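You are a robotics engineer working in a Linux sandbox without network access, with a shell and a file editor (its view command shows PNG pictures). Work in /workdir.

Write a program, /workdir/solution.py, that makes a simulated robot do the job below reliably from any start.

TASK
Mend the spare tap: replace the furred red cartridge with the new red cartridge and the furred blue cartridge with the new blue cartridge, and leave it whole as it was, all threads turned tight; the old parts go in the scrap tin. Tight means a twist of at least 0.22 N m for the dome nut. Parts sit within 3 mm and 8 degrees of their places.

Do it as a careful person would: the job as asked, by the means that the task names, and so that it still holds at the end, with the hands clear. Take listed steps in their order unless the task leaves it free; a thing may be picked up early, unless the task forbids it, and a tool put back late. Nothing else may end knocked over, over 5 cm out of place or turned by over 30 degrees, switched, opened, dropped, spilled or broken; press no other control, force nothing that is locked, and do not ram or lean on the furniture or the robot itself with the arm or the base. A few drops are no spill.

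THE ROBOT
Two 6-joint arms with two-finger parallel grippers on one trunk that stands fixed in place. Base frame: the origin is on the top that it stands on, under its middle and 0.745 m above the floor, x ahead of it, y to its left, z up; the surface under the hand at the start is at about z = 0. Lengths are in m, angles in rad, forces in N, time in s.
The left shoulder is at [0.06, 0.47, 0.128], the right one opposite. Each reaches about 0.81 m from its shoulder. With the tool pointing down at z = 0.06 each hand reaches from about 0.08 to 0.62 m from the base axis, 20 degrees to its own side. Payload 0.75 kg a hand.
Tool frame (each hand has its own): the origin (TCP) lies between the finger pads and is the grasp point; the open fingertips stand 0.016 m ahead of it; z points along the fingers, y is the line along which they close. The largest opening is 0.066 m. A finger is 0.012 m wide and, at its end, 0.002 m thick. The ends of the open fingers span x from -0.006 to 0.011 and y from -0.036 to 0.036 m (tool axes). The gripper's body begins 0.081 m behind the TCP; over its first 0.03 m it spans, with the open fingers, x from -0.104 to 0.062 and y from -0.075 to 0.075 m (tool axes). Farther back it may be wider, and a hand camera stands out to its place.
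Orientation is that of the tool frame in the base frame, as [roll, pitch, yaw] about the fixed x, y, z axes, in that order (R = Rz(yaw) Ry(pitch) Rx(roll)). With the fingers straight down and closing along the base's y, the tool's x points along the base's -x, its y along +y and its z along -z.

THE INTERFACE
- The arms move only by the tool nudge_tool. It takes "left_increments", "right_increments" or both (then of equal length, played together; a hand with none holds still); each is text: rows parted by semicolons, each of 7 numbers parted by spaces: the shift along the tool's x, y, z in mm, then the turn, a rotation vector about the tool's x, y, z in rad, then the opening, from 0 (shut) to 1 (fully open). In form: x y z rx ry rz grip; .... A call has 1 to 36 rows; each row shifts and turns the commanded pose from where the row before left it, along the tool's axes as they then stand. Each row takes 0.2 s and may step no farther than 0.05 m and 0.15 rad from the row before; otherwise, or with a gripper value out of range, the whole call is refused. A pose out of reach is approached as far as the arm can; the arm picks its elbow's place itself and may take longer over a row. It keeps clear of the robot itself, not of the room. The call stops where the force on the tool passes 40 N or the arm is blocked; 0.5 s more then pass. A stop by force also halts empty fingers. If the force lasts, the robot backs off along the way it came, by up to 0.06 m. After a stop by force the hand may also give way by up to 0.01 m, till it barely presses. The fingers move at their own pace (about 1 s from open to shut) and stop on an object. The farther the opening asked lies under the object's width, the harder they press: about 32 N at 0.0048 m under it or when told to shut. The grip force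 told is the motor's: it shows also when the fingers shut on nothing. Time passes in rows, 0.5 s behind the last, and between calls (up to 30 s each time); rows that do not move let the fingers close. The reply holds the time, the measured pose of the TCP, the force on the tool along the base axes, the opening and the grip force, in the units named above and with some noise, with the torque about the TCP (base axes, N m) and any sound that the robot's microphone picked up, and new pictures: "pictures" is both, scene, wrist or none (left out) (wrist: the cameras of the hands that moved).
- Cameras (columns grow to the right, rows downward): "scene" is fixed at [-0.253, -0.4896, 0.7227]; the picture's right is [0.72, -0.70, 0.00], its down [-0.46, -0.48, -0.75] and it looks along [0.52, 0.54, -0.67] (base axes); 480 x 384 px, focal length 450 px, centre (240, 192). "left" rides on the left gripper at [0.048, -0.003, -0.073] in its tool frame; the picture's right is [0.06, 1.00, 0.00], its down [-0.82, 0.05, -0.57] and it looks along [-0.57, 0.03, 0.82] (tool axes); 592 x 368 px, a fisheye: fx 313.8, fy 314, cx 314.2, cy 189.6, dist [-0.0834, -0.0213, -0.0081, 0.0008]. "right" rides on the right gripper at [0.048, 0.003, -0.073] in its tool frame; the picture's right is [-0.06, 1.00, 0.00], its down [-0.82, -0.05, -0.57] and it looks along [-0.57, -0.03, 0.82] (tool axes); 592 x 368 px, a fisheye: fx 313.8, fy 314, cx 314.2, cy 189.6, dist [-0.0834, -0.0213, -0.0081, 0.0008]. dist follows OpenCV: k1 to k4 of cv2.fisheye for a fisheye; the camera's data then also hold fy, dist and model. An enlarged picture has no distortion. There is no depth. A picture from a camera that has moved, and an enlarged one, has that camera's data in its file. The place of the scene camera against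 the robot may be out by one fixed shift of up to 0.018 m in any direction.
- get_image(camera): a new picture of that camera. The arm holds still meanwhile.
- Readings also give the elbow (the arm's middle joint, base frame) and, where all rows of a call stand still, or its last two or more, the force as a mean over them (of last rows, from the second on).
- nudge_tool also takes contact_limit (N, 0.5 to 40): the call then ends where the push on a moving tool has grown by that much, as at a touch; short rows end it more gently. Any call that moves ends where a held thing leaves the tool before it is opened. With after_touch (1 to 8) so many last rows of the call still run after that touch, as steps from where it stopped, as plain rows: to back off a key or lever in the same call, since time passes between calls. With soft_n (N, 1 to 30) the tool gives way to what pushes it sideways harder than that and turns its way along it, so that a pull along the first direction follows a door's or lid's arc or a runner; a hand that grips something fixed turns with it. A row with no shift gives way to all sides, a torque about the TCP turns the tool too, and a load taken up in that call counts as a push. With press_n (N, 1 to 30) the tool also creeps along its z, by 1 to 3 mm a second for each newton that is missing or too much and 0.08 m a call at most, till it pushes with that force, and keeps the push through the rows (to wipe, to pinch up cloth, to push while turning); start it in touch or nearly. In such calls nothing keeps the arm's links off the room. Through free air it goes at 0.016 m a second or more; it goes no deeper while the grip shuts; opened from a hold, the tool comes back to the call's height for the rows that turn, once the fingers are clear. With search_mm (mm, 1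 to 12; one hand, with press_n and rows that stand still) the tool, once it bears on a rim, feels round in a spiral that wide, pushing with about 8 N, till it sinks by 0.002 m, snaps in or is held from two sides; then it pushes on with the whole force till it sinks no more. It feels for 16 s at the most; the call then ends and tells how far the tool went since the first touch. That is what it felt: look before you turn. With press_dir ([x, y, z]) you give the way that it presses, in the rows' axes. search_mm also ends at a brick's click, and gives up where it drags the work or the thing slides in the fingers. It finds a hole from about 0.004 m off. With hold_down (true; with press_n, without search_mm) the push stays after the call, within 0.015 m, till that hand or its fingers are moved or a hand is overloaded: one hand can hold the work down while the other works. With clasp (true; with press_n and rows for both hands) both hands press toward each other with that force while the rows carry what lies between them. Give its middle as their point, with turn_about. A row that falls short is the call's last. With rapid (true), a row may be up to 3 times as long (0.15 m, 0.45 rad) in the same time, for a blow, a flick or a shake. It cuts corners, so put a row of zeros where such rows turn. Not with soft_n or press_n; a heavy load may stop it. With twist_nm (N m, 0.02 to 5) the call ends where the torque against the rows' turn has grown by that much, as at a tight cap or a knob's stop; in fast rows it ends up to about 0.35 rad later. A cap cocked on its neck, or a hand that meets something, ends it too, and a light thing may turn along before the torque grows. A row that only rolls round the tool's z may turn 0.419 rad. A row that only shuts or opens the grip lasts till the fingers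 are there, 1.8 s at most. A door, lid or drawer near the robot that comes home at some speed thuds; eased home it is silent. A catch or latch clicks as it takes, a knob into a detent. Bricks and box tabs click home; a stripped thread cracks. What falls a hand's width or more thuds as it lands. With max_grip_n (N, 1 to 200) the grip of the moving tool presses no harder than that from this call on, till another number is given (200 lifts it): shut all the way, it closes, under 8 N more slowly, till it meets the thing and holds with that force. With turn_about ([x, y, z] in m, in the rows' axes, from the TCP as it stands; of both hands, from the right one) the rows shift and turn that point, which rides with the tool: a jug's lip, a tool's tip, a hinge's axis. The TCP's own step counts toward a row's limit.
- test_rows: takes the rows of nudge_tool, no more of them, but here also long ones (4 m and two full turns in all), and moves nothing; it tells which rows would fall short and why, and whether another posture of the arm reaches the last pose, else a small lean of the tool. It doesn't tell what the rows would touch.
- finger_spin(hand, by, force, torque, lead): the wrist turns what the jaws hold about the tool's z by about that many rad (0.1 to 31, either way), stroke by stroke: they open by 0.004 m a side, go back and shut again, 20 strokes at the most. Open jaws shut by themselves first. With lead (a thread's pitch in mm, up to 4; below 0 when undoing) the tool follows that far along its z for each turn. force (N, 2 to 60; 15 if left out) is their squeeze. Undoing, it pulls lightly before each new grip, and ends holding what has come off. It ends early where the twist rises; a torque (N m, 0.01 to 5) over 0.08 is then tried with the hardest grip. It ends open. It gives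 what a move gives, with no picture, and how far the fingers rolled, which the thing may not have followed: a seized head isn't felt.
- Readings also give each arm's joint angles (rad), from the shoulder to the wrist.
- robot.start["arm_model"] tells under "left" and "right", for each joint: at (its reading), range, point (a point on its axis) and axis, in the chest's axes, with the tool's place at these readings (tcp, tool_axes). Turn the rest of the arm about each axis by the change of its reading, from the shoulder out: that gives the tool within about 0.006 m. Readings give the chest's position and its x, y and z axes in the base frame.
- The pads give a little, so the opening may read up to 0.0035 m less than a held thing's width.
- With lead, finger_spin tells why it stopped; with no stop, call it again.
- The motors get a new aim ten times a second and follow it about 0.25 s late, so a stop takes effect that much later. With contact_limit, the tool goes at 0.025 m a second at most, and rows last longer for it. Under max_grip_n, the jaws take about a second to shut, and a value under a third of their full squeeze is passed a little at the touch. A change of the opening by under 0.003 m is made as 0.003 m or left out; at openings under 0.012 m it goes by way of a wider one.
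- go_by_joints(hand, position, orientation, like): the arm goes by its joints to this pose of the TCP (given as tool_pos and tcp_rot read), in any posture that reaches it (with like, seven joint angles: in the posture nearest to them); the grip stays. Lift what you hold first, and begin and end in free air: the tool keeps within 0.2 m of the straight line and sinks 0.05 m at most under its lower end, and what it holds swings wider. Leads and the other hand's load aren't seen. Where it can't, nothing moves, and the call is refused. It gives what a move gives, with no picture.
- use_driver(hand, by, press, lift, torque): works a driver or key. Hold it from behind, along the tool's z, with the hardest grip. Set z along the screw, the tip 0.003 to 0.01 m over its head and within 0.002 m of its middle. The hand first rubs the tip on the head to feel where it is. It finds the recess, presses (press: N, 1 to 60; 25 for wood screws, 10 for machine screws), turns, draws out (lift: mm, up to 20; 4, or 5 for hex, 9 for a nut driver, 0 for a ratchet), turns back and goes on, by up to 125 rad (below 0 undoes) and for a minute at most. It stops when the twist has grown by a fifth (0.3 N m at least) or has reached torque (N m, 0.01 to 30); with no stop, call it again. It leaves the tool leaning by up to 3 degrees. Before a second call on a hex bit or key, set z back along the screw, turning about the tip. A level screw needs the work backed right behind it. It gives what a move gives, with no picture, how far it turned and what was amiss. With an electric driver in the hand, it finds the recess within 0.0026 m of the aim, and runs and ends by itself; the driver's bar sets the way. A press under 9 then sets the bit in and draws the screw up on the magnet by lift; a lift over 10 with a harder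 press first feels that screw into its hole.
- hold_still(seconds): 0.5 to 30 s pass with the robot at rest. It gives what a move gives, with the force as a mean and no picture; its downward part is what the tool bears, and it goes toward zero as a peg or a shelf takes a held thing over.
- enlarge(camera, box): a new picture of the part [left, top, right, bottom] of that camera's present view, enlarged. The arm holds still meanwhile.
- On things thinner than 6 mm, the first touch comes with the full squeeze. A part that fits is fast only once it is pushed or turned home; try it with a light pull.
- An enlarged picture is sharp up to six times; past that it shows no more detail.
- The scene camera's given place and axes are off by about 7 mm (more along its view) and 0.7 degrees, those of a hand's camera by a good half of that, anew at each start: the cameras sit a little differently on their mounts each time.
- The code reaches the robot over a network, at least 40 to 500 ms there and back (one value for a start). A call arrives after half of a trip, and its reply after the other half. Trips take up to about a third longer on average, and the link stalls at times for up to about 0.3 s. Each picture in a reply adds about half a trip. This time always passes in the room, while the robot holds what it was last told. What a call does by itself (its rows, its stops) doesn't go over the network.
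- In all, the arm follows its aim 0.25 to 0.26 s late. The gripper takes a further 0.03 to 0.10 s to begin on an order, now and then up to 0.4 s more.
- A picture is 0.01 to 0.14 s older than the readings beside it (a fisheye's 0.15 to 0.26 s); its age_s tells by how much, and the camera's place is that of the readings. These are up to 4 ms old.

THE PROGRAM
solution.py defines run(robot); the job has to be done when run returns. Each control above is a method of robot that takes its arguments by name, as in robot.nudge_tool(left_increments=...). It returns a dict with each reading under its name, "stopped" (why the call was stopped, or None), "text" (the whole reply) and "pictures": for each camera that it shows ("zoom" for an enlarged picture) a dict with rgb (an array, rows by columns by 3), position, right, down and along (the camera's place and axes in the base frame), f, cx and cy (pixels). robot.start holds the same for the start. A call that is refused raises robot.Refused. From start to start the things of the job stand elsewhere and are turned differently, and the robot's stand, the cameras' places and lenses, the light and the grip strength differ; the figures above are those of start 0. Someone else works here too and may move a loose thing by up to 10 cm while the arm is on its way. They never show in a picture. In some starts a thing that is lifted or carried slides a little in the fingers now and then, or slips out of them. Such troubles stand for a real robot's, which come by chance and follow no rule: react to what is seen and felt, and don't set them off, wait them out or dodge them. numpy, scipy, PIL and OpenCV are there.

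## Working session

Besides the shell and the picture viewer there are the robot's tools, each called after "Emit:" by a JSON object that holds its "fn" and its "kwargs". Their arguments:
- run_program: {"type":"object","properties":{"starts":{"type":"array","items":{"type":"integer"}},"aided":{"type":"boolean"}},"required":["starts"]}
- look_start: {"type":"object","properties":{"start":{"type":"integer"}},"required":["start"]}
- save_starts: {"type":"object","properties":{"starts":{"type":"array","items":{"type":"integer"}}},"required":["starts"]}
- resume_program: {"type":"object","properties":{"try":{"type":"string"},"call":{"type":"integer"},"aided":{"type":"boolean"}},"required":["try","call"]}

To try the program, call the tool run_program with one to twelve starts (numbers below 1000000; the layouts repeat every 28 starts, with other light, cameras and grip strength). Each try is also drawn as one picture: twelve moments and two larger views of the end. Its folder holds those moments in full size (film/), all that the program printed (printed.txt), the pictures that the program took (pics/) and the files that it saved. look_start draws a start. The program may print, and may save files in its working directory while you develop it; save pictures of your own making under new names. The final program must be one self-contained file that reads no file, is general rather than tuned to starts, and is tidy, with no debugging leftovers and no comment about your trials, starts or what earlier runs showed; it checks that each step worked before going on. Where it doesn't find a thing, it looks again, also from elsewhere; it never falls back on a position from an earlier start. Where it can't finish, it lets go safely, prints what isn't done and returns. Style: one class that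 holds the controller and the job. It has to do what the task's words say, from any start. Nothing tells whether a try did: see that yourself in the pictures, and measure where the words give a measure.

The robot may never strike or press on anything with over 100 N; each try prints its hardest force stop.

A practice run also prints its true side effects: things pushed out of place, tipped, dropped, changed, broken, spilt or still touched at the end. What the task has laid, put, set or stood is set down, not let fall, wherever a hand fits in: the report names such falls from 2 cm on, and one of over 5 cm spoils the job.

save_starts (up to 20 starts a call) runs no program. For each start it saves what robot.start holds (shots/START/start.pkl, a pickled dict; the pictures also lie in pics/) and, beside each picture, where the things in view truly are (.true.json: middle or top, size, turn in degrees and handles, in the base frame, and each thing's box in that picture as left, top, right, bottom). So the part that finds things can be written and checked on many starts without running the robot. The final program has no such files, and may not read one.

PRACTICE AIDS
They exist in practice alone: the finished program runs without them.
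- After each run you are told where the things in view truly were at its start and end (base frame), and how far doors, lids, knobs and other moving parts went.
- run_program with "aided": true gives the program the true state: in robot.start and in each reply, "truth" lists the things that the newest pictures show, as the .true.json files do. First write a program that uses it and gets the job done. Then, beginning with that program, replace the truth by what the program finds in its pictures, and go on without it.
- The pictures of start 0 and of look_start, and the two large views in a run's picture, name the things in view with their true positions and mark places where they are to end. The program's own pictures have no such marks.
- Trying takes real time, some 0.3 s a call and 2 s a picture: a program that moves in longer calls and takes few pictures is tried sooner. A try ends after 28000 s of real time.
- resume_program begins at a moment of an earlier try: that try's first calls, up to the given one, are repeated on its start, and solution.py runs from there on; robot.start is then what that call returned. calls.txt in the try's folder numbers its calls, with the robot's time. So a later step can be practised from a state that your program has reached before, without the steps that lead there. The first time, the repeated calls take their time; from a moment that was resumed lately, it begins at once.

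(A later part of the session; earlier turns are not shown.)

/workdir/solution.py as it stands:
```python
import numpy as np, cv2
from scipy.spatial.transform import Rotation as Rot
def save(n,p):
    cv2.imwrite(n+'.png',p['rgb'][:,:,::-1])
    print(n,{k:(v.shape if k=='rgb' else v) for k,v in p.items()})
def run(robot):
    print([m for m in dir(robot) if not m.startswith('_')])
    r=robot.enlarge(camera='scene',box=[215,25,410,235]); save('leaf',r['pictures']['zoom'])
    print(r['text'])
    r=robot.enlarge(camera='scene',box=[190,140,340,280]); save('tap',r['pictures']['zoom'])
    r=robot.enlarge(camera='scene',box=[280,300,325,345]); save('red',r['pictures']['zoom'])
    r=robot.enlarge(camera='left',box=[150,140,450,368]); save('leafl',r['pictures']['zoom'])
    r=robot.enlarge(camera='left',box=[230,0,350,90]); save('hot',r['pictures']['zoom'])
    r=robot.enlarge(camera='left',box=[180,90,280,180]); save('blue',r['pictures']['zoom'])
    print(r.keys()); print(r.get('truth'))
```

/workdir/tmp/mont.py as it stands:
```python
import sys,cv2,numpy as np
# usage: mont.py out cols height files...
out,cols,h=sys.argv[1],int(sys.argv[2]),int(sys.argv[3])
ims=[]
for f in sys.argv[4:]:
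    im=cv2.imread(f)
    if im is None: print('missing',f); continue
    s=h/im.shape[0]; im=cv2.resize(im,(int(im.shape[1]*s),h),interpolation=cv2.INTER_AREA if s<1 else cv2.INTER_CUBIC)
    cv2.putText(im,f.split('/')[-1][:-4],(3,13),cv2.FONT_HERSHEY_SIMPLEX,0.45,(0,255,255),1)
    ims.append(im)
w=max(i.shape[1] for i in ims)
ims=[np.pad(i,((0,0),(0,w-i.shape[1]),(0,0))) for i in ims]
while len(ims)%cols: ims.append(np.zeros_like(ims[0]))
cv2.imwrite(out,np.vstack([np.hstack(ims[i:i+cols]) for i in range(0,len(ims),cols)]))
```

View /workdir/tmp/m.png

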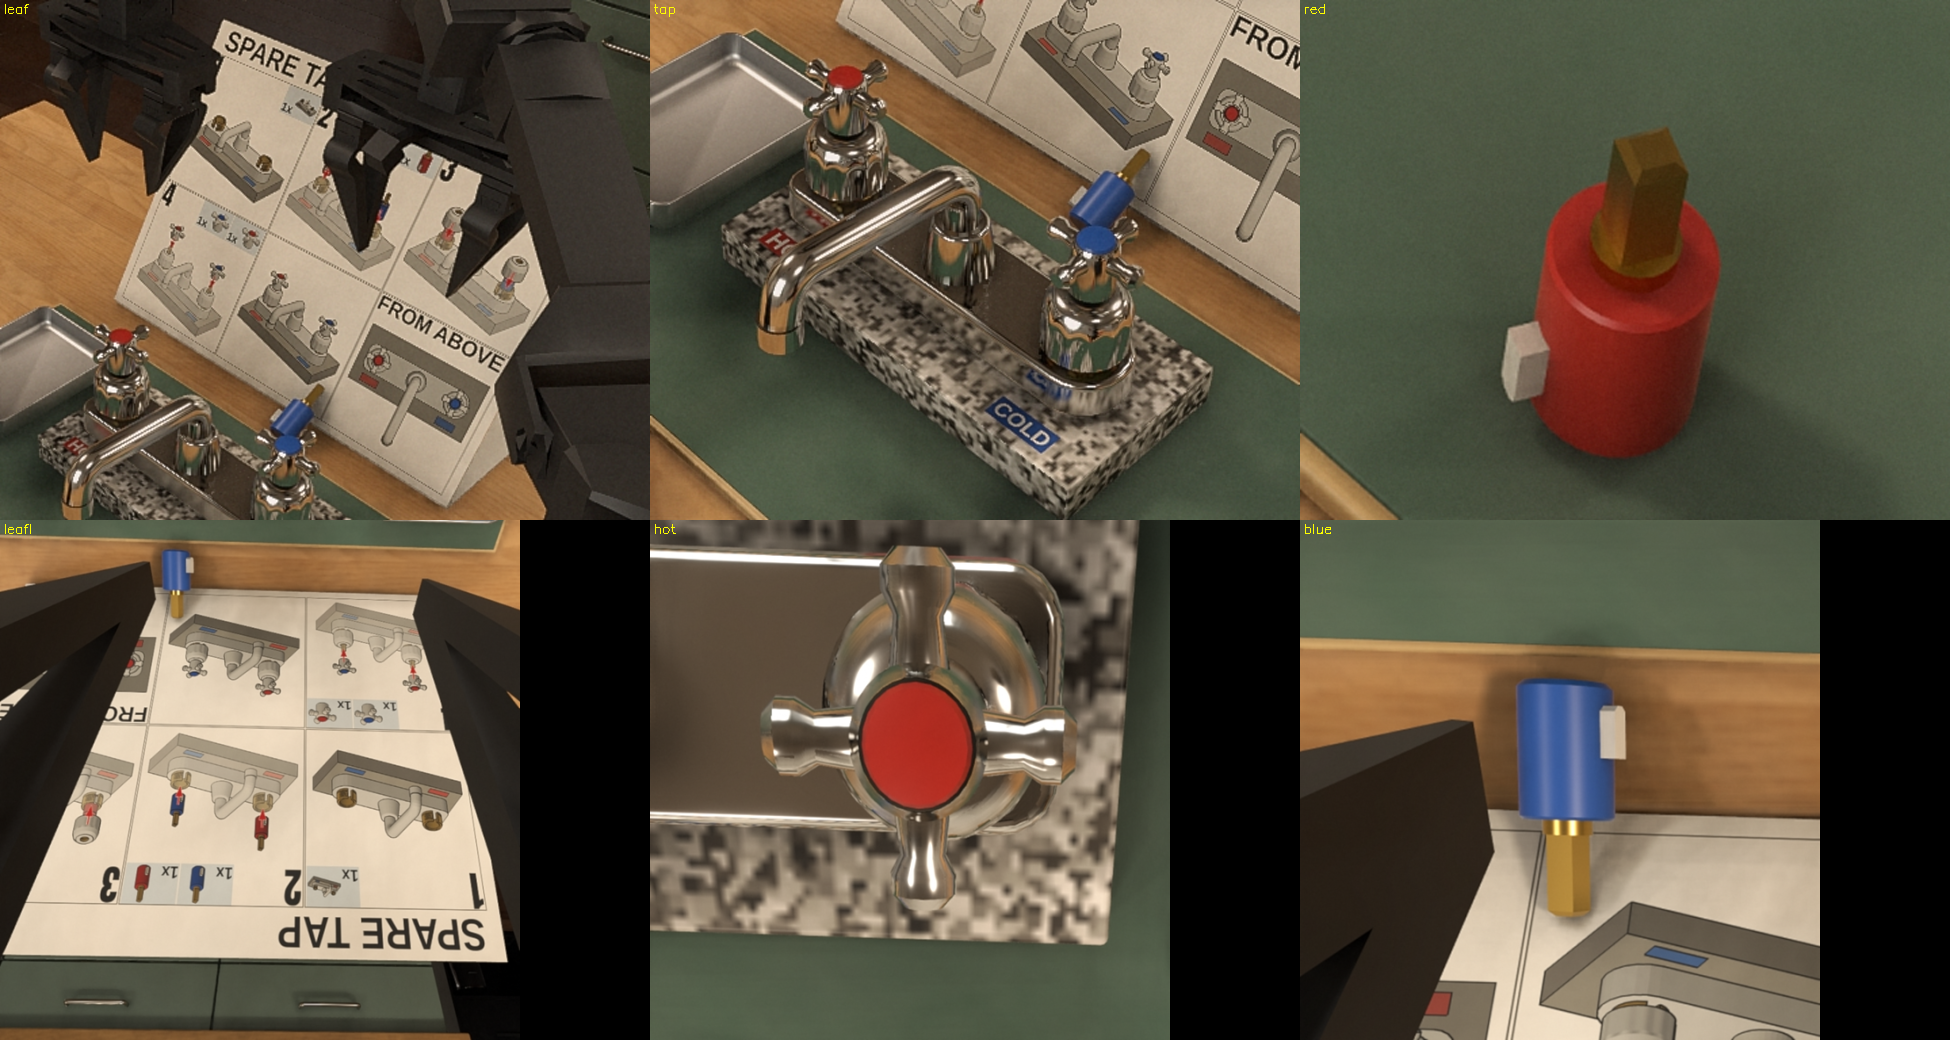

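```bash
cd /workdir; mkdir -p dev; cat > dev/lib.py <<'E'
import numpy as np, cv2, pickle
from scipy.spatial.transform import Rotation as Rot
np.set_printoptions(precision=4, suppress=True, linewidth=200)
DOWN=np.diag([-1.,1.,-1.])
def rz(a): return Rot.from_euler('z',a).as_matrix()
def down(yaw_deg): return rz(np.radians(yaw_deg))@DOWN
def rv(R): return Rot.from_matrix(R).as_rotvec()
def rm(v): return Rot.from_rotvec(v).as_matrix()
class X:
    def __init__(s,robot):
        s.r=robot; s.pos={}; s.rot={}; s.grip={'left':1.,'right':1.}; s.log=[]; s.n=0
        s.take(robot.start)
    def take(s,rep):
        s.last=rep
        for h in ('left','right'):
            if h+'_tool_pos' in rep:
                s.pos[h]=np.array(rep[h+'_tool_pos']); s.rot[h]=Rot.from_euler('xyz',rep[h+'_tcp_rot']).as_matrix()
                s.read=rep
        return rep
    def show(s,h,tag=''):
        r=s.read
        e=np.degrees(Rot.from_matrix(s.rot[h]@DOWN).as_euler('xyz'))
        print(f"{tag:14s} t={r['time_s']:.1f} p={np.round(s.pos[h]*1000,1)} e={np.round(e,1)} F={r[h+'_force']} M={r[h+'_moment']} gap={r[h+'_finger_gap']} gf={r[h+'_grasp_force']} stop={r['stopped']}")
    def extra(s):
        for l in s.last['text'].split('\n'):
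            if not l.startswith(('left_','right_','time_s','chest')): print('     |',l)
    def rows(s,h,dp,dR,grip=None,step=0.03,turn=0.13,n=None):
        g=s.grip[h] if grip is None else grip
        w=rv(dR)
        n=n or max(1,int(np.ceil(max(np.linalg.norm(dp)/step,np.linalg.norm(w)/turn))))
        out=[]
        for i in range(n):
            d=rm(w*i/n).T@dp/n*1000
            out.append([*d,*(w/n),g])
        return out
    def send(s,h,rows,**kw):
        for i in range(0,len(rows),36):
            part=rows[i:i+36]
            rep=s.take(s.r.nudge_tool(**{h+'_increments':';'.join(' '.join(f'{v:.5f}' for v in r) for r in part)},**kw))
            s.grip[h]=part[-1][6]
            if rep['stopped']: break
        return rep
    def go(s,h,p,R,it=1,step=0.03,n=None,**kw):
        for _ in range(it):
            dp=s.rot[h].T@(np.array(p)-s.pos[h]); dR=s.rot[h].T@R
            rep=s.send(h,s.rows(h,dp,dR,step=step,n=n),**kw)
        return rep
    def rel(s,h,d=(0,0,0),w=(0,0,0),n=None,step=0.03,**kw):
        return s.send(h,s.rows(h,np.array(d,float),rm(np.array(w,float)),n=n,step=step),**kw)
    def jaw(s,h,g,**kw): return s.send(h,[[0,0,0,0,0,0,g]],**kw)
    def pic(s,cam,name,box=None):
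        rep=s.r.enlarge(camera=cam,box=[int(b) for b in box]) if box is not None else s.r.get_image(camera=cam)
        p=rep['pictures']['zoom' if box is not None else cam]
        s.truth=rep.get('truth')
        cv2.imwrite(name+'.png',p['rgb'][:,:,::-1])
        pickle.dump(dict(pic=p,cam=cam,read={k:v for k,v in s.read.items() if k!='pictures'},truth=s.truth),open(name+'.pkl','wb'))
        return p
    def things(s,*names):
        t=s.r.get_image(camera='scene').get('truth') or []
        for x in t:
            if any(n in x['name'] for n in names): print('     T',x['name'],x.get('centre'),x['yaw'],x.get('tilt'),x.get('foot_top_z'),x['size'])
        return t
E
cat > dev/e1.py <<'E'
def run(robot):
    x=X(robot); h='right'
    x.show(h,'start')
    for i in range(3):
        x.rel(h); x.show(h,'zero')
    x.extra()
    x.go('left',[0.2,0.25,0.3],down(0)); x.show('left','away')
    tgt=[0.26,-0.14,0.20]
    for i in range(5):
        x.go(h,tgt,down(0)); x.show(h,'go')
    x.pic(h,'a0'); x.pic(h,'a0z',[150,0,480,330])
    for yaw in (45,90,135,180,90,0,-45,-90):
        for i in range(3):
            x.go(h,tgt,down(yaw)); x.show(h,f'yaw{yaw}')
        print(x.read['right_joint angles'])
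        x.n+=1
        x.pic(h,f'b{x.n}_{yaw}')
    x.go(h,tgt,down(0),it=2)
    for i in range(10):
        x.rel(h,[0.001,0,0]); x.show(h,'x+1')
    for i in range(10):
        x.rel(h,[-0.001,0,0]); x.show(h,'x-1')
    for i in range(8):
        x.rel(h,[0,0,0.001]); x.show(h,'z+1')
    for i in range(12):
        x.rel(h,[0,0,-0.001]); x.show(h,'z-1')
E
cat dev/lib.py dev/e1.py > solution.py
```

```text
(no output)
```

Emit:
{"fn": "run_program", "kwargs": {"starts": [0], "aided": true}}

```text
start 0: the program ran to its end; ended at 74 s after 85 calls; force stops 0; side effects: none; picture: runs/005_start0/film.png
truly, at the start (base frame, m): new red cartridge middle [0.13, -0.271, 0.04], turned -118.0 degrees; new blue cartridge middle [0.403, -0.045, 0.025], turned -142.0 degrees; dome nut middle [0.26, 0.04, 0.086], turned -90.0 degrees; hot tap head middle [0.26, 0.04, 0.123], turned -90.0 degrees; dome nut middle [0.26, -0.14, 0.086], turned -90.0 degrees; cold tap head middle [0.26, -0.14, 0.123], turned -90.0 degrees; scrap top [0.26, 0.178, 0.013], turned -90.0 degrees; spare tap middle [0.219, -0.05, 0.079], turned -90.0 degrees; scrap tin middle [0.26, 0.178, 0.021], turned -90.0 degrees; spare tap leaflet middle [0.512, 0.008, 0.133], turned -90.0 degrees; green work board middle [0.23, -0.05, 0.005], turned -90.0 degrees
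truly, at the end (base frame, m): new red cartridge middle [0.13, -0.271, 0.04], turned -118.0 degrees; new blue cartridge middle [0.403, -0.045, 0.025], turned -142.0 degrees; dome nut middle [0.26, 0.04, 0.086], turned -90.0 degrees; hot tap head middle [0.26, 0.04, 0.123], turned -90.0 degrees; dome nut middle [0.26, -0.14, 0.086], turned -90.0 degrees; cold tap head middle [0.26, -0.14, 0.123], turned -90.0 degrees; scrap top [0.26, 0.178, 0.013], turned -90.0 degrees; spare tap middle [0.219, -0.05, 0.079], turned -90.0 degrees; green work board middle [0.23, -0.05, 0.005], turned -90.0 degrees; scrap tin middle [0.26, 0.178, 0.021], turned -90.0 degrees; spare tap leaflet middle [0.512, 0.008, 0.133], turned -90.0 degrees
-1.1] M=[-0.29, 0.21, -0.01] gap=0.0659 gf=0.0 stop=None
z+1            t=61.5 p=[ 258.6 -139.4  203. ] e=[ 0.5 -0.6  0.1] F=[0.7, 2.5, 0.1] M=[-0.24, 0.22, 0.01] gap=0.0659 gf=0.1 stop=None
z+1            t=62.2 p=[ 259.  -138.7  202.8] e=[ 0.7 -0.7  0.1] F=[2.9, 6.3, 2.6] M=[-0.27, 0.17, -0.05] gap=0.0659 gf=0.0 stop=None
z+1            t=63.0 p=[ 259.  -138.7  202.8] e=[ 0.7 -0.7  0.1] F=[1.5, 3.4, 0.9] M=[-0.21, 0.18, -0.03] gap=0.0659 gf=0.0 stop=None
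z+1            t=63.8 p=[ 259.6 -138.4  202. ] e=[ 1.  -0.8  0.5] F=[4.0, 7.2, 4.1] M=[-0.32, 0.1, -0.05] gap=0.0659 gf=0.1 stop=None
z+1            t=64.5 p=[ 260.3 -138.7  201.6] e=[ 1.  -0.8  0.6] F=[2.1, 7.3, 4.2] M=[-0.36, 0.11, -0.01] gap=0.0659 gf=0.0 stop=None
z+1            t=65.3 p=[ 260.8 -138.8  201.1] e=[ 1.1 -0.9  0.6] F=[3.7, 7.8, 5.1] M=[-0.37, 0.08, 0.02] gap=0.0659 gf=0.0 stop=None
z-1            t=66.0 p=[ 260.7 -138.8  200.6] e=[ 1.  -0.8  0.6] F=[4.3, 8.3, 4.8] M=[-0.26, 0.01, 0.0] gap=0.0659 gf=0.0 stop=None
z-1            t=66.8 p=[ 260.7 -138.8  200.6] e=[ 1.  -0.8  0.6] F=[3.0, 6.6, 2.5] M=[-0.14, -0.07, 0.01] gap=0.0659 gf=0.1 stop=None
z-1            t=67.6 p=[ 260.7 -138.8  200.6] e=[ 1.  -0.8  0.6] F=[2.6, 3.5, -1.0] M=[0.1, -0.19, 0.02] gap=0.0659 gf=0.0 stop=None
z-1            t=68.3 p=[ 260.5 -139.1  200.6] e=[ 0.9 -0.8  0.6] F=[0.0, 1.8, -2.8] M=[0.24, -0.26, 0.02] gap=0.0659 gf=0.1 stop=None
z-1            t=69.1 p=[ 260.  -139.3  200.8] e=[ 0.8 -0.7  0.6] F=[0.3, 0.8, -3.2] M=[0.26, -0.25, -0.02] gap=0.0659 gf=0.1 stop=None
z-1            t=69.8 p=[ 259.7 -139.8  201. ] e=[ 0.7 -0.6  0.6] F=[-1.9, -2.3, -7.1] M=[0.26, -0.26, 0.0] gap=0.0659 gf=0.0 stop=None
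z-1            t=70.6 p=[ 260.3 -140.   202.7] e=[ 0.7 -0.6  0.6] F=[-3.5, -4.2, -5.4] M=[0.21, -0.24, -0.03] gap=0.0659 gf=0.0 stop=None
z-1            t=71.4 p=[ 260.1 -140.4  202.7] e=[ 0.6 -0.6  0.6] F=[-0.8, -2.6, -6.4] M=[0.27, -0.29, -0.01] gap=0.0659 gf=0.1 stop=None
z-1            t=72.2 p=[ 259.8 -140.4  203.7] e=[ 0.5 -0.5  0.6] F=[-2.2, -1.3, -6.2] M=[0.24, -0.27, -0.02] gap=0.0659 gf=0.1 stop=None
z-1            t=73.0 p=[ 260.1 -140.2  205.1] e=[ 0.6 -0.6  0.6] F=[-1.4, -2.3, -6.3] M=[0.27, -0.29, 0.03] gap=0.0659 gf=0.1 stop=None
z-1            t=73.7 p=[ 260.  -140.4  205.1] e=[ 0.5 -0.5  0.6] F=[-1.1, -1.7, -6.9] M=[0.26, -0.29, -0.03] gap=0.0659 gf=0.1 stop=None
z-1            t=74.5 p=[ 259.8 -140.5  205.9] e=[ 0.5 -0.5  0.6] F=[-1.3, -1.9, -6.9] M=[0.22, -0.31, -0.03] gap=0.0659 gf=0.1 stop=None
```

```bash
cd /workdir/runs/005_start0; cut -c1-150 printed.txt | sed 's/gap=.*stop=/ /' | head -68; python3 /workdir/tmp/mont.py /workdir/tmp/m.png 3 368 a0.png a0z.png b1_45.png b2_90.png b4_180.png b8_-90.png
```

```text
start          t=0.0 p=[ 297.8 -192.9  320.4] e=[-0.5  0.1 -0. ] F=[-0.4, -0.2, -0.3] M=[0.02, 0.0, 0.02]  None
zero           t=0.8 p=[ 297.8 -192.9  320.4] e=[-0.5  0.1 -0. ] F=[0.5, 1.0, 0.6] M=[0.02, 0.03, 0.02]  None
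zero           t=1.5 p=[ 297.8 -192.9  320.4] e=[-0.5  0.1 -0. ] F=[2.4, 1.6, 1.0] M=[0.04, 0.02, 0.02]  None
zero           t=2.3 p=[ 297.8 -192.9  320.4] e=[-0.5  0.1 -0. ] F=[1.4, 0.6, 1.1] M=[0.03, 0.06, 0.03]  None
     | right joints allow a turn about the tool's z of: [2.094, -3.84]
away           t=4.2 p=[199.2 247.4 301.1] e=[-0.1 -0.1 -0.1] F=[4.1, -8.4, 5.8] M=[-0.32, -0.09, -0.02]  None
go             t=5.8 p=[ 263.4 -142.3  207.8] e=[ 0.5 -0.5 -0.2] F=[1.3, -1.2, 5.2] M=[-0.31, 0.07, 0.03]  None
go             t=6.5 p=[ 258.9 -139.8  199.1] e=[-0.2 -0.1  0.3] F=[0.8, 0.3, 4.5] M=[-0.35, 0.12, 0.04]  None
go             t=7.3 p=[ 258.3 -138.9  198.2] e=[0.  0.  0.1] F=[0.4, 1.4, 6.3] M=[-0.34, 0.07, 0.04]  None
go             t=8.1 p=[ 258.8 -139.4  198.3] e=[ 0.  0. -0.] F=[-1.2, -1.7, 1.0] M=[0.02, -0.11, 0.03]  None
go             t=8.8 p=[ 259.9 -139.9  198.4] e=[-0.   0.  -0.2] F=[-4.2, -4.8, -1.9] M=[0.22, -0.26, -0.02]  None
yaw45          t=11.0 p=[ 259.5 -141.   200.1] e=[ 0.   0.5 44.5] F=[-4.7, -7.6, -5.0] M=[0.33, -0.1, -0.06]  None
yaw45          t=11.7 p=[ 259.3 -140.8  200.1] e=[ 0.1  0.5 45.6] F=[-4.9, -7.1, -2.7] M=[-0.33, 0.05, 0.01]  None
yaw45          t=12.5 p=[ 261.5 -138.9  199.9] e=[-0.  -0.4 45. ] F=[1.3, 0.8, 2.4] M=[-0.26, 0.26, 0.05]  None
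[1.025, 0.093, 0.0, 1.548, -0.002, 1.494, 0.239]
yaw90          t=14.5 p=[ 261.5 -138.7  198.8] e=[-0.3 -0.2 89.6] F=[2.8, 3.6, 3.5] M=[-0.04, -0.07, 0.0]  None
yaw90          t=15.3 p=[ 258.9 -141.4  199. ] e=[ 0.3  0.5 90.3] F=[-4.8, -7.8, -5.2] M=[0.29, -0.16, -0.05]  None
yaw90          t=16.1 p=[ 258.9 -141.2  199. ] e=[ 0.3  0.4 90.3] F=[-3.8, -5.0, -2.9] M=[-0.26, 0.08, -0.02]  None
[1.026, 0.094, 0.0, 1.552, 0.0, 1.506, -0.552]
yaw135         t=18.1 p=[ 259.9 -139.4  198.9] e=[ -0.   -0.1 134.8] F=[0.0, 0.1, 0.1] M=[-0.36, 0.09, 0.01]  None
yaw135         t=18.9 p=[ 260.  -139.4  198.9] e=[ -0.   -0.1 134.9] F=[-3.1, -4.0, -2.7] M=[-0.12, -0.06, -0.05]  None
yaw135         t=19.6 p=[ 260.8 -139.7  199. ] e=[ -0.1   0.1 135.1] F=[-1.1, -4.2, -5.2] M=[0.27, -0.04, -0.04]  None
[1.026, 0.093, 0.0, 1.552, -0.003, 1.496, -1.332]
yaw180         t=21.7 p=[ 260.3 -139.6  199.6] e=[ -0.    0.  179.7] F=[1.1, 2.0, -0.8] M=[-0.01, -0.12, 0.01]  None
yaw180         t=22.4 p=[ 260.3 -139.6  199.6] e=[  -0.     0.  -179.9] F=[-0.9, -1.5, -3.6] M=[0.21, -0.22, -0.01]  None
yaw180         t=23.2 p=[ 260.3 -139.6  199.6] e=[  -0.     0.  -179.9] F=[0.0, -0.8, -3.3] M=[0.2, -0.19, 0.0]  None
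[1.026, 0.094, 0.0, 1.55, 0.0, 1.497, -2.119]
yaw90          t=26.4 p=[ 260.4 -139.5  199.6] e=[ 0.   0.  90.6] F=[2.8, 4.1, -0.4] M=[0.19, -0.12, 0.03]  None
yaw90          t=27.2 p=[ 260.3 -139.7  199.6] e=[-0.  0. 90.] F=[1.6, 2.5, -2.5] M=[0.26, -0.24, 0.02]  None
yaw90          t=28.0 p=[ 260.3 -139.8  199.6] e=[-0.   0.  89.9] F=[1.5, 2.0, -2.4] M=[0.23, -0.25, 0.01]  None
[1.026, 0.093, 0.0, 1.55, 0.0, 1.499, -0.545]
yaw0           t=31.3 p=[ 259.7 -141.   199.4] e=[-0.4  0.2  0.2] F=[4.5, 5.4, 0.9] M=[-0.27, 0.21, 0.02]  None
yaw0           t=32.1 p=[ 259.7 -141.   199.4] e=[-0.4  0.2 -0.3] F=[-0.8, -2.3, -4.3] M=[0.0, -0.01, 0.04]  None
yaw0           t=32.9 p=[ 259.9 -140.5  199.4] e=[-0.2  0.1 -0.3] F=[0.3, 0.1, -3.5] M=[-0.18, 0.15, 0.0]  None
[1.026, 0.093, 0.0, 1.55, 0.0, 1.503, 1.031]
yaw-45         t=34.9 p=[ 260.3 -138.1  200.2] e=[  0.3   0.1 -44.5] F=[-1.2, -1.9, -6.5] M=[0.3, -0.07, 0.02]  None
yaw-45         t=35.7 p=[ 260.3 -138.1  200.2] e=[  0.3   0.1 -44.9] F=[4.5, 9.8, 1.6] M=[-0.12, 0.06, 0.05]  None
yaw-45         t=36.5 p=[ 260.  -138.6  199.8] e=[  0.2   0.1 -45. ] F=[4.9, 10.8, 1.2] M=[0.17, -0.17, 0.02]  None
[1.028, 0.093, 0.0, 1.55, 0.002, 1.496, 1.813]
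yaw-90         t=38.5 p=[ 259.7 -140.7  198.4] e=[ -0.2  -0.3 -89.8] F=[7.1, 12.8, 2.1] M=[0.07, 0.05, -0.01]  None
yaw-90         t=39.3 p=[ 259.5 -141.1  198.9] e=[ -0.2  -0.3 -90.1] F=[5.3, 9.6, 1.8] M=[-0.16, 0.21, 0.0]  None
yaw-90         t=40.1 p=[ 259.5 -141.2  199.2] e=[ -0.2  -0.3 -90.4] F=[2.1, 5.0, -3.3] M=[0.1, 0.03, -0.01]  None
[1.025, 0.091, 0.0, 1.555, 0.002, 1.501, 2.601]
x+1            t=44.8 p=[ 260.  -139.6  201. ] e=[-0.1 -0.2 -0.1] F=[4.0, 4.6, -0.9] M=[-0.26, 0.25, -0.07]  None
x+1            t=45.6 p=[ 258.9 -139.3  201. ] e=[-0.  -0.2  0.1] F=[7.3, 9.2, 1.1] M=[-0.25, 0.23, 0.0]  None
x+1            t=46.3 p=[ 257.6 -138.7  201.7] e=[ 0.1 -0.2  0.1] F=[8.5, 12.4, 3.7] M=[-0.28, 0.24, 0.01]  None
x+1            t=47.1 p=[ 257.5 -138.7  201.7] e=[ 0.1 -0.2  0.1] F=[8.2, 12.2, 3.7] M=[-0.27, 0.24, 0.03]  None
x+1            t=47.9 p=[ 256.8 -138.2  201.9] e=[ 0.1 -0.3  0.1] F=[8.4, 11.9, 4.7] M=[-0.23, 0.19, 0.03]  None
x+1            t=48.6 p=[ 255.1 -138.5  202.2] e=[ 0.1 -0.3  0.1] F=[8.5, 11.9, 2.5] M=[-0.25, 0.23, 0.06]  None
x+1            t=49.4 p=[ 254.  -138.4  202.1] e=[ 0.1 -0.3  0.2] F=[7.7, 12.1, 4.2] M=[-0.26, 0.32, 0.02]  None
x+1            t=50.1 p=[ 253.  -138.2  201.9] e=[ 0.1 -0.3  0.2] F=[7.2, 12.5, 4.1] M=[-0.24, 0.27, -0.01]  None
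x+1            t=50.9 p=[ 252.1 -137.6  201.7] e=[ 0.1 -0.3  0.2] F=[5.7, 9.0, 2.4] M=[-0.22, 0.26, 0.08]  None
x+1            t=51.6 p=[ 251.3 -137.6  201.9] e=[ 0.1 -0.3  0.2] F=[7.9, 12.0, 4.1] M=[-0.25, 0.24, 0.0]  None
x-1            t=52.4 p=[ 251.3 -137.6  201.9] e=[ 0.1 -0.3  0.2] F=[6.7, 11.3, 3.5] M=[-0.25, 0.21, 0.0]  None
x-1            t=53.1 p=[ 251.3 -137.6  201.9] e=[ 0.1 -0.3  0.2] F=[4.5, 7.8, 1.1] M=[-0.21, 0.19, -0.04]  None
x-1            t=53.9 p=[ 251.6 -137.7  201.9] e=[ 0.1 -0.3  0.2] F=[4.8, 8.7, 1.7] M=[-0.19, 0.2, -0.04]  None
x-1            t=54.7 p=[ 252.1 -138.2  201.9] e=[ 0.1 -0.3  0.2] F=[2.4, 4.0, -1.3] M=[-0.19, 0.17, -0.03]  None
x-1            t=55.4 p=[ 253.6 -138.9  201.7] e=[ 0.1 -0.3  0.2] F=[0.4, 2.6, -2.8] M=[0.04, 0.06, 0.0]  None
x-1            t=56.2 p=[ 254.2 -139.2  201.8] e=[ 0.1 -0.3  0.2] F=[1.7, 4.7, -2.3] M=[-0.16, 0.19, -0.02]  None
x-1            t=57.0 p=[ 254.9 -139.7  201.8] e=[ 0.1 -0.3  0.1] F=[-0.9, 1.0, -4.1] M=[-0.1, 0.14, 0.01]  None
x-1            t=57.7 p=[ 256.  -140.   201.8] e=[ 0.1 -0.3  0.1] F=[-0.8, 0.9, -3.8] M=[-0.15, 0.15, -0.02]  None
x-1            t=58.5 p=[ 256.4 -139.9  202.6] e=[ 0.2 -0.4  0.1] F=[-2.5, -2.2, -3.7] M=[-0.06, 0.08, -0.01]  None
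x-1            t=59.2 p=[ 257.6 -140.3  202.9] e=[ 0.3 -0.4  0.1] F=[-0.9, -1.3, -4.2] M=[-0.03, 0.07, -0.02]  None
z+1            t=60.0 p=[ 257.7 -140.4  202.9] e=[ 0.3 -0.4  0.1] F=[-0.4, 0.9, -2.5] M=[-0.25, 0.21, -0.05]  None
z+1            t=60.7 p=[ 258.  -139.9  202.9] e=[ 0.4 -0.5  0.1] F=[0.2, 1.1, -1.1] M=[-0.29, 0.21, -0.01]  None
z+1            t=61.5 p=[ 258.6 -139.4  203. ] e=[ 0.5 -0.6  0.1] F=[0.7, 2.5, 0.1] M=[-0.24, 0.22, 0.01]  None
z+1            t=62.2 p=[ 259.  -138.7  202.8] e=[ 0.7 -0.7  0.1] F=[2.9, 6.3, 2.6] M=[-0.27, 0.17, -0.05]  None
z+1            t=63.0 p=[ 259.  -138.7  202.8] e=[ 0.7 -0.7  0.1] F=[1.5, 3.4, 0.9] M=[-0.21, 0.18, -0.03]  None
```

View /workdir/tmp/m.png

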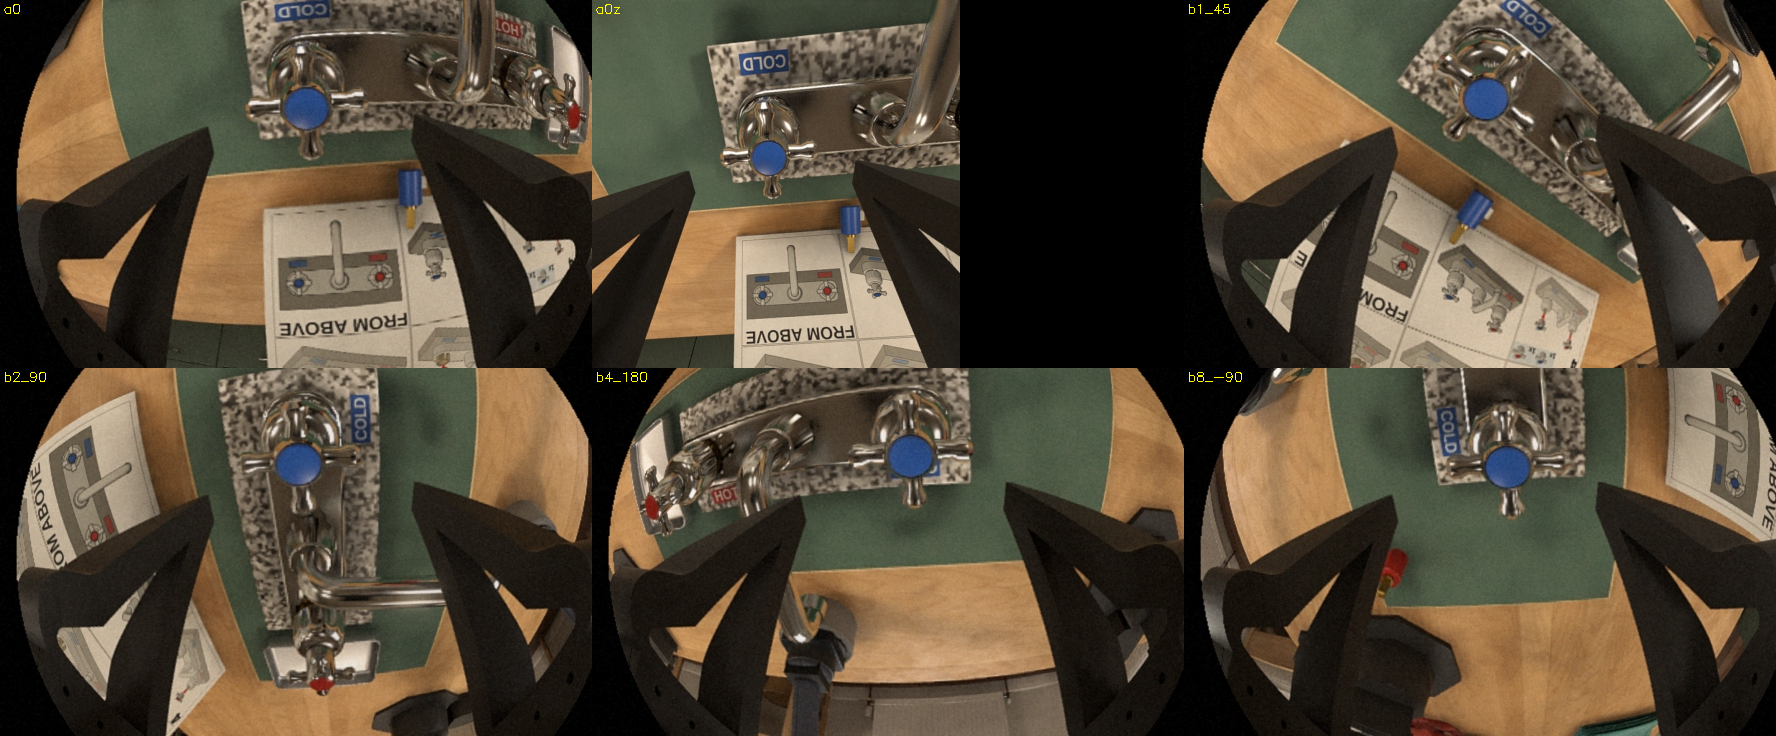

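```bash
cd /workdir; cat > tmp/a.py <<'E'
import pickle,cv2,numpy as np
from scipy.spatial.transform import Rotation as Rot
np.set_printoptions(precision=4, suppress=True, linewidth=200)
ims=[]
for s in range(12):
    d=pickle.load(open(f'shots/{s}/start.pkl','rb'))
    for h in ('right',):
        p=d['pictures'][h]; R=Rot.from_euler('xyz',d[h+'_tcp_rot']).as_matrix()
        print(s,h,R.T@(p['position']-d[h+'_tool_pos']),R.T@p['right'],R.T@p['along'],p['f'],p['fy'],p['cx'],p['cy'],p['dist'],p['rgb'].shape)
        ims.append(p['rgb'][:,:,::-1])
m=np.vstack([np.hstack(ims[i*3:i*3+3]) for i in range(4)])
cv2.imwrite('tmp/m.png',m)
E
python3 tmp/a.py
```

```text
0 right [ 0.0476  0.0025 -0.0742] [-0.0599  0.9983  0.0001] [-0.5734 -0.0345  0.8186] 313.8 314.0 314.2 189.6 [-0.0834 -0.0213 -0.0081  0.0008] (368, 592, 3)
1 right [ 0.0481  0.0026 -0.0735] [-0.0586  0.9983 -0.0001] [-0.5753 -0.0338  0.8173] 313.8 314.0 314.2 189.6 [-0.0834 -0.0213 -0.0081  0.0008] (368, 592, 3)
2 right [ 0.0473  0.0025 -0.0742] [-0.0595  0.9982 -0.0012] [-0.5741 -0.0333  0.818 ] 313.8 314.0 314.2 189.6 [-0.0834 -0.0213 -0.0081  0.0008] (368, 592, 3)
3 right [ 0.0474  0.0026 -0.0739] [-0.059   0.9983 -0.0002] [-0.5747 -0.0338  0.8177] 313.8 314.0 314.2 189.6 [-0.0834 -0.0213 -0.0081  0.0008] (368, 592, 3)
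4 right [ 0.0473  0.0028 -0.074 ] [-0.0601  0.9982 -0.0011] [-0.5736 -0.0336  0.8185] 313.8 314.0 314.2 189.6 [-0.0834 -0.0213 -0.0081  0.0008] (368, 592, 3)
5 right [ 0.0473  0.0027 -0.0743] [-0.0594  0.9982 -0.0006] [-0.5745 -0.0337  0.8178] 313.8 314.0 314.2 189.6 [-0.0834 -0.0213 -0.0081  0.0008] (368, 592, 3)
6 right [ 0.0473  0.0023 -0.074 ] [-0.0595  0.9982  0.0008] [-0.5741 -0.0348  0.8181] 313.8 314.0 314.2 189.6 [-0.0834 -0.0213 -0.0081  0.0008] (368, 592, 3)
7 right [ 0.0473  0.0028 -0.0741] [-0.06    0.9981 -0.0013] [-0.5738 -0.0334  0.8183] 313.8 314.0 314.2 189.6 [-0.0834 -0.0213 -0.0081  0.0008] (368, 592, 3)
8 right [ 0.0474  0.0022 -0.074 ] [-0.0598  0.9981 -0.0013] [-0.5738 -0.0334  0.8183] 313.8 314.0 314.2 189.6 [-0.0834 -0.0213 -0.0081  0.0008] (368, 592, 3)
9 right [ 0.0476  0.0027 -0.0743] [-0.0588  0.9983  0.0004] [-0.5745 -0.0342  0.8178] 313.8 314.0 314.2 189.6 [-0.0834 -0.0213 -0.0081  0.0008] (368, 592, 3)
10 right [ 0.0471  0.0024 -0.074 ] [-0.0617  0.9981 -0.001 ] [-0.5744 -0.0346  0.8179] 313.8 314.0 314.2 189.6 [-0.0834 -0.0213 -0.0081  0.0008] (368, 592, 3)
11 right [ 0.0474  0.0023 -0.0739] [-0.06    0.9982  0.0019] [-0.5738 -0.0361  0.8182] 313.8 314.0 314.2 189.6 [-0.0834 -0.0213 -0.0081  0.0008] (368, 592, 3)
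```

View /workdir/tmp/m.png

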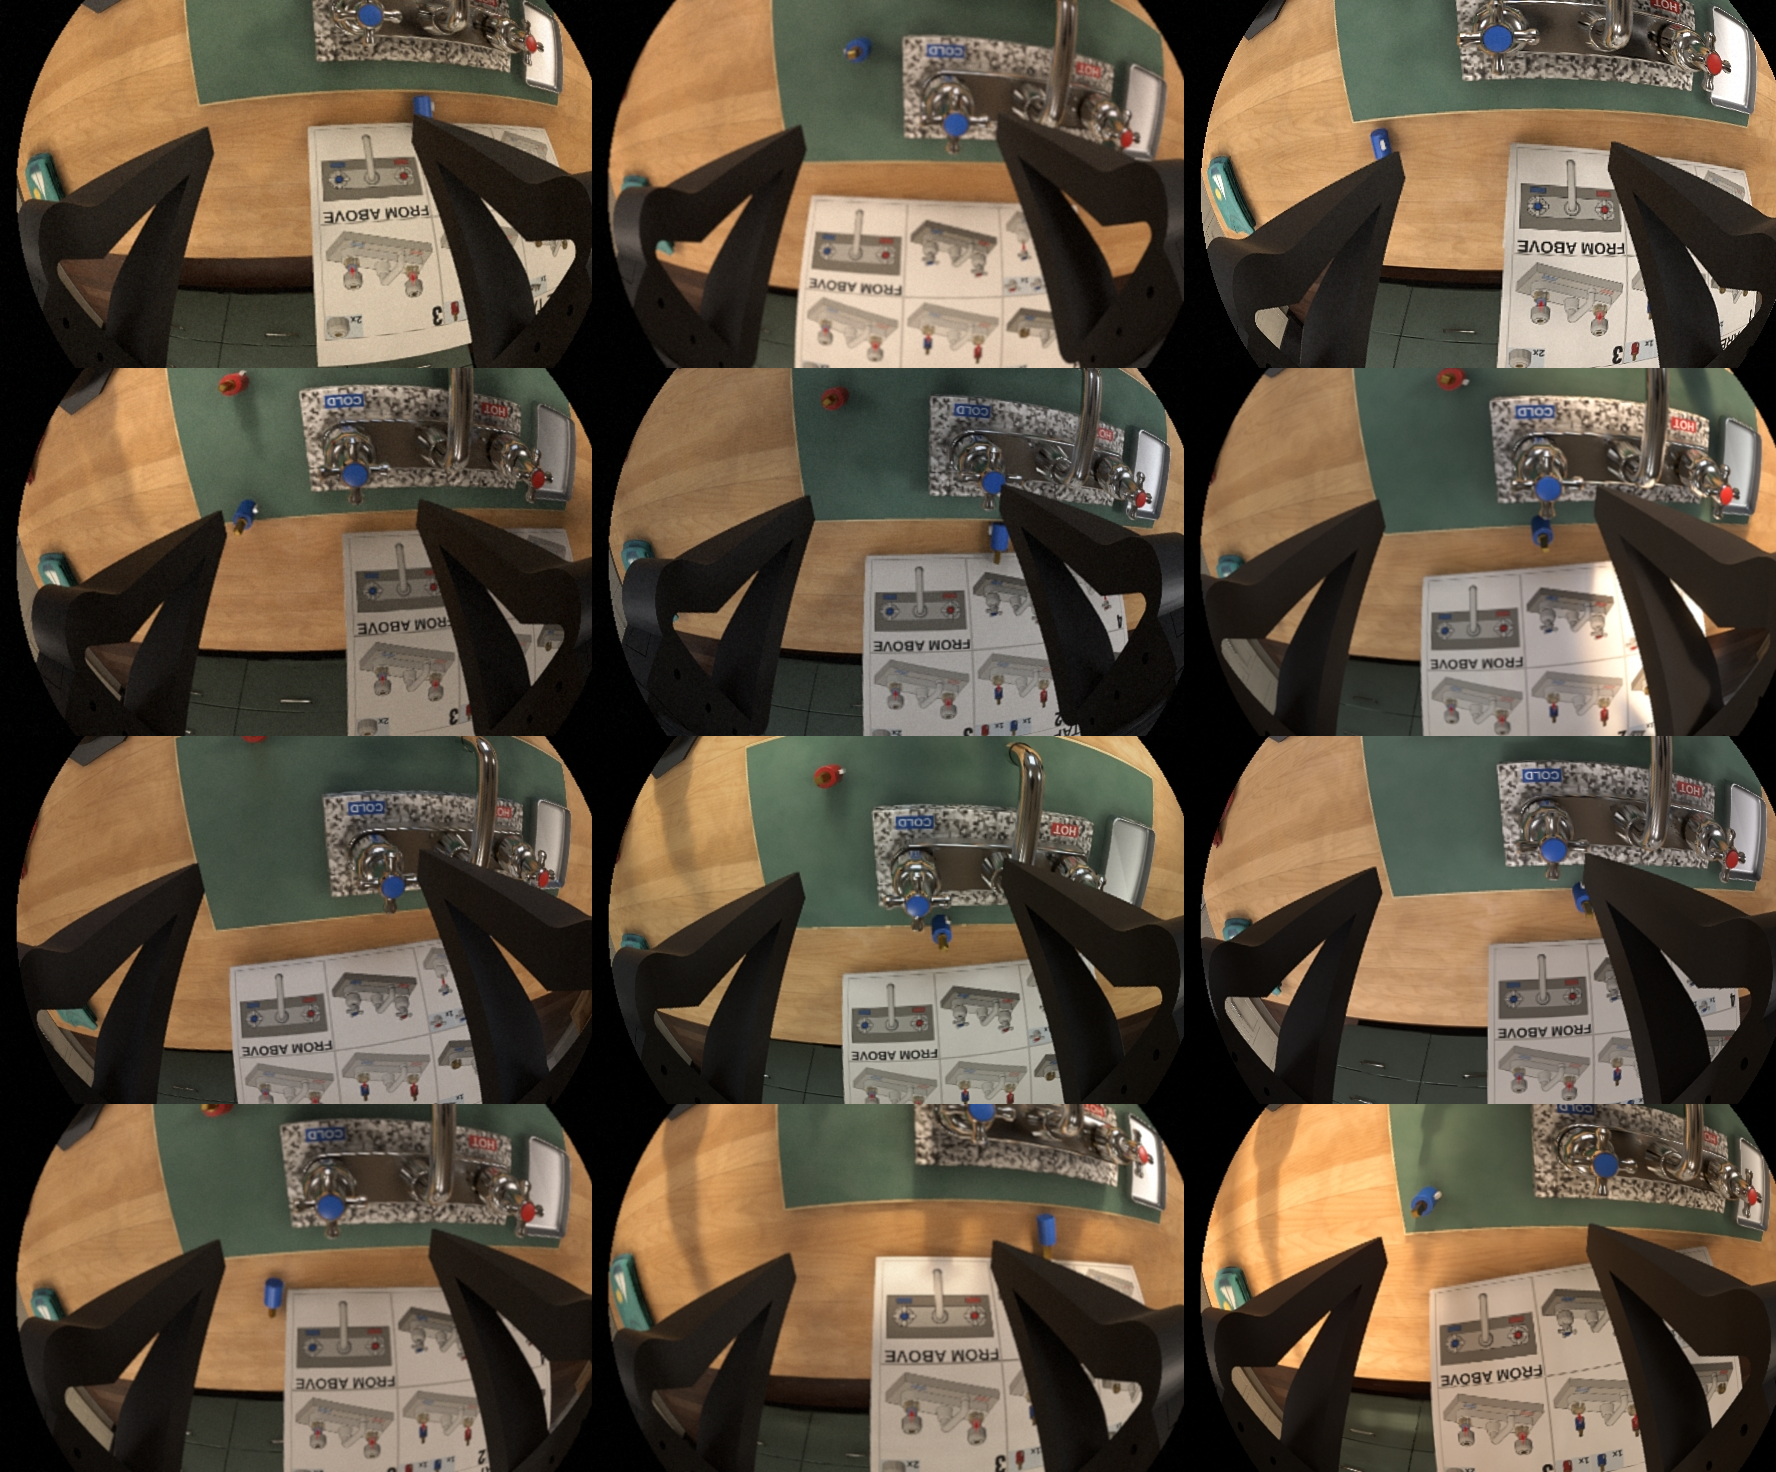

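```bash
cd /workdir; cat > dev/e2.py <<'E'
def run(robot):
    x=X(robot)
    T={t['name']:t for t in robot.start['truth']}
    C=np.array(T['cold tap head']['centre']); H=np.array(T['hot tap head']['centre'])
    away={'left':[0.28,0.36,0.22],'right':[0.22,-0.36,0.22]}
    for h,s in (('left',1),('right',-1)):
        x.go(h,np.array(away[h])+[0,0,0.08],down(0))
    for h,s,V in (('right',-1,C),('left',1,H)):
        x.go(h,[0.3,0.42*s,0.12],down(0),it=2)
        for g in (1,0.6,0.3,0.0):
            x.jaw(h,g); x.rel(h,n=2); x.show(h,'gap')
            x.pic(h,f'f_{h}_{g}')
            x.pic(h,f'fz_{h}_{g}',[170,40,460,330])
        x.jaw(h,1)
        x.go(h,[0.3,0.42*s,0.28],down(0))
        k=0
        for d,z,yaw in (((0,0),0.3,0),((0.06,-0.06*s),0.28,0),((0,0),0.2,0),((0,0),0.2,-45*s),((0,0),0.2,-90*s),((0,0),0.2,-135*s),((0,0),0.2,-90*s),((0,0),0.2,-45*s),((0,0),0.2,0),((0,0),0.2,45*s),((0,0),0.2,90*s),((0,0),0.2,45*s),((0,0),0.2,0),
                        ((0.01,0),0.2,0),((0,0),0.2,0),((-0.01,0),0.2,0),((0,0),0.2,0),((0,0.01),0.2,0),((0,0),0.2,0),((0,-0.01),0.2,0),((0,0),0.2,0),((0,0),0.17,0),((0.0,0.1*s),0.17,0),((0.0,0.1*s),0.17,-90*s),((0.0,0.12*s),0.11,-90*s)):
            x.go(h,[V[0]+d[0],V[1]+d[1],z],down(yaw),it=1 if 13<=k<=20 else 2); x.show(h,f'v{k}')
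            x.pic(h,f'v_{h}_{k:02d}'); k+=1
        x.go(h,[V[0],V[1]+0.12*s,0.28],down(-90*s))
        x.go(h,np.array(away[h])+[0,0,0.08],down(0))
E
cat dev/lib.py dev/e2.py > solution.py
```

```text
(no output)
```

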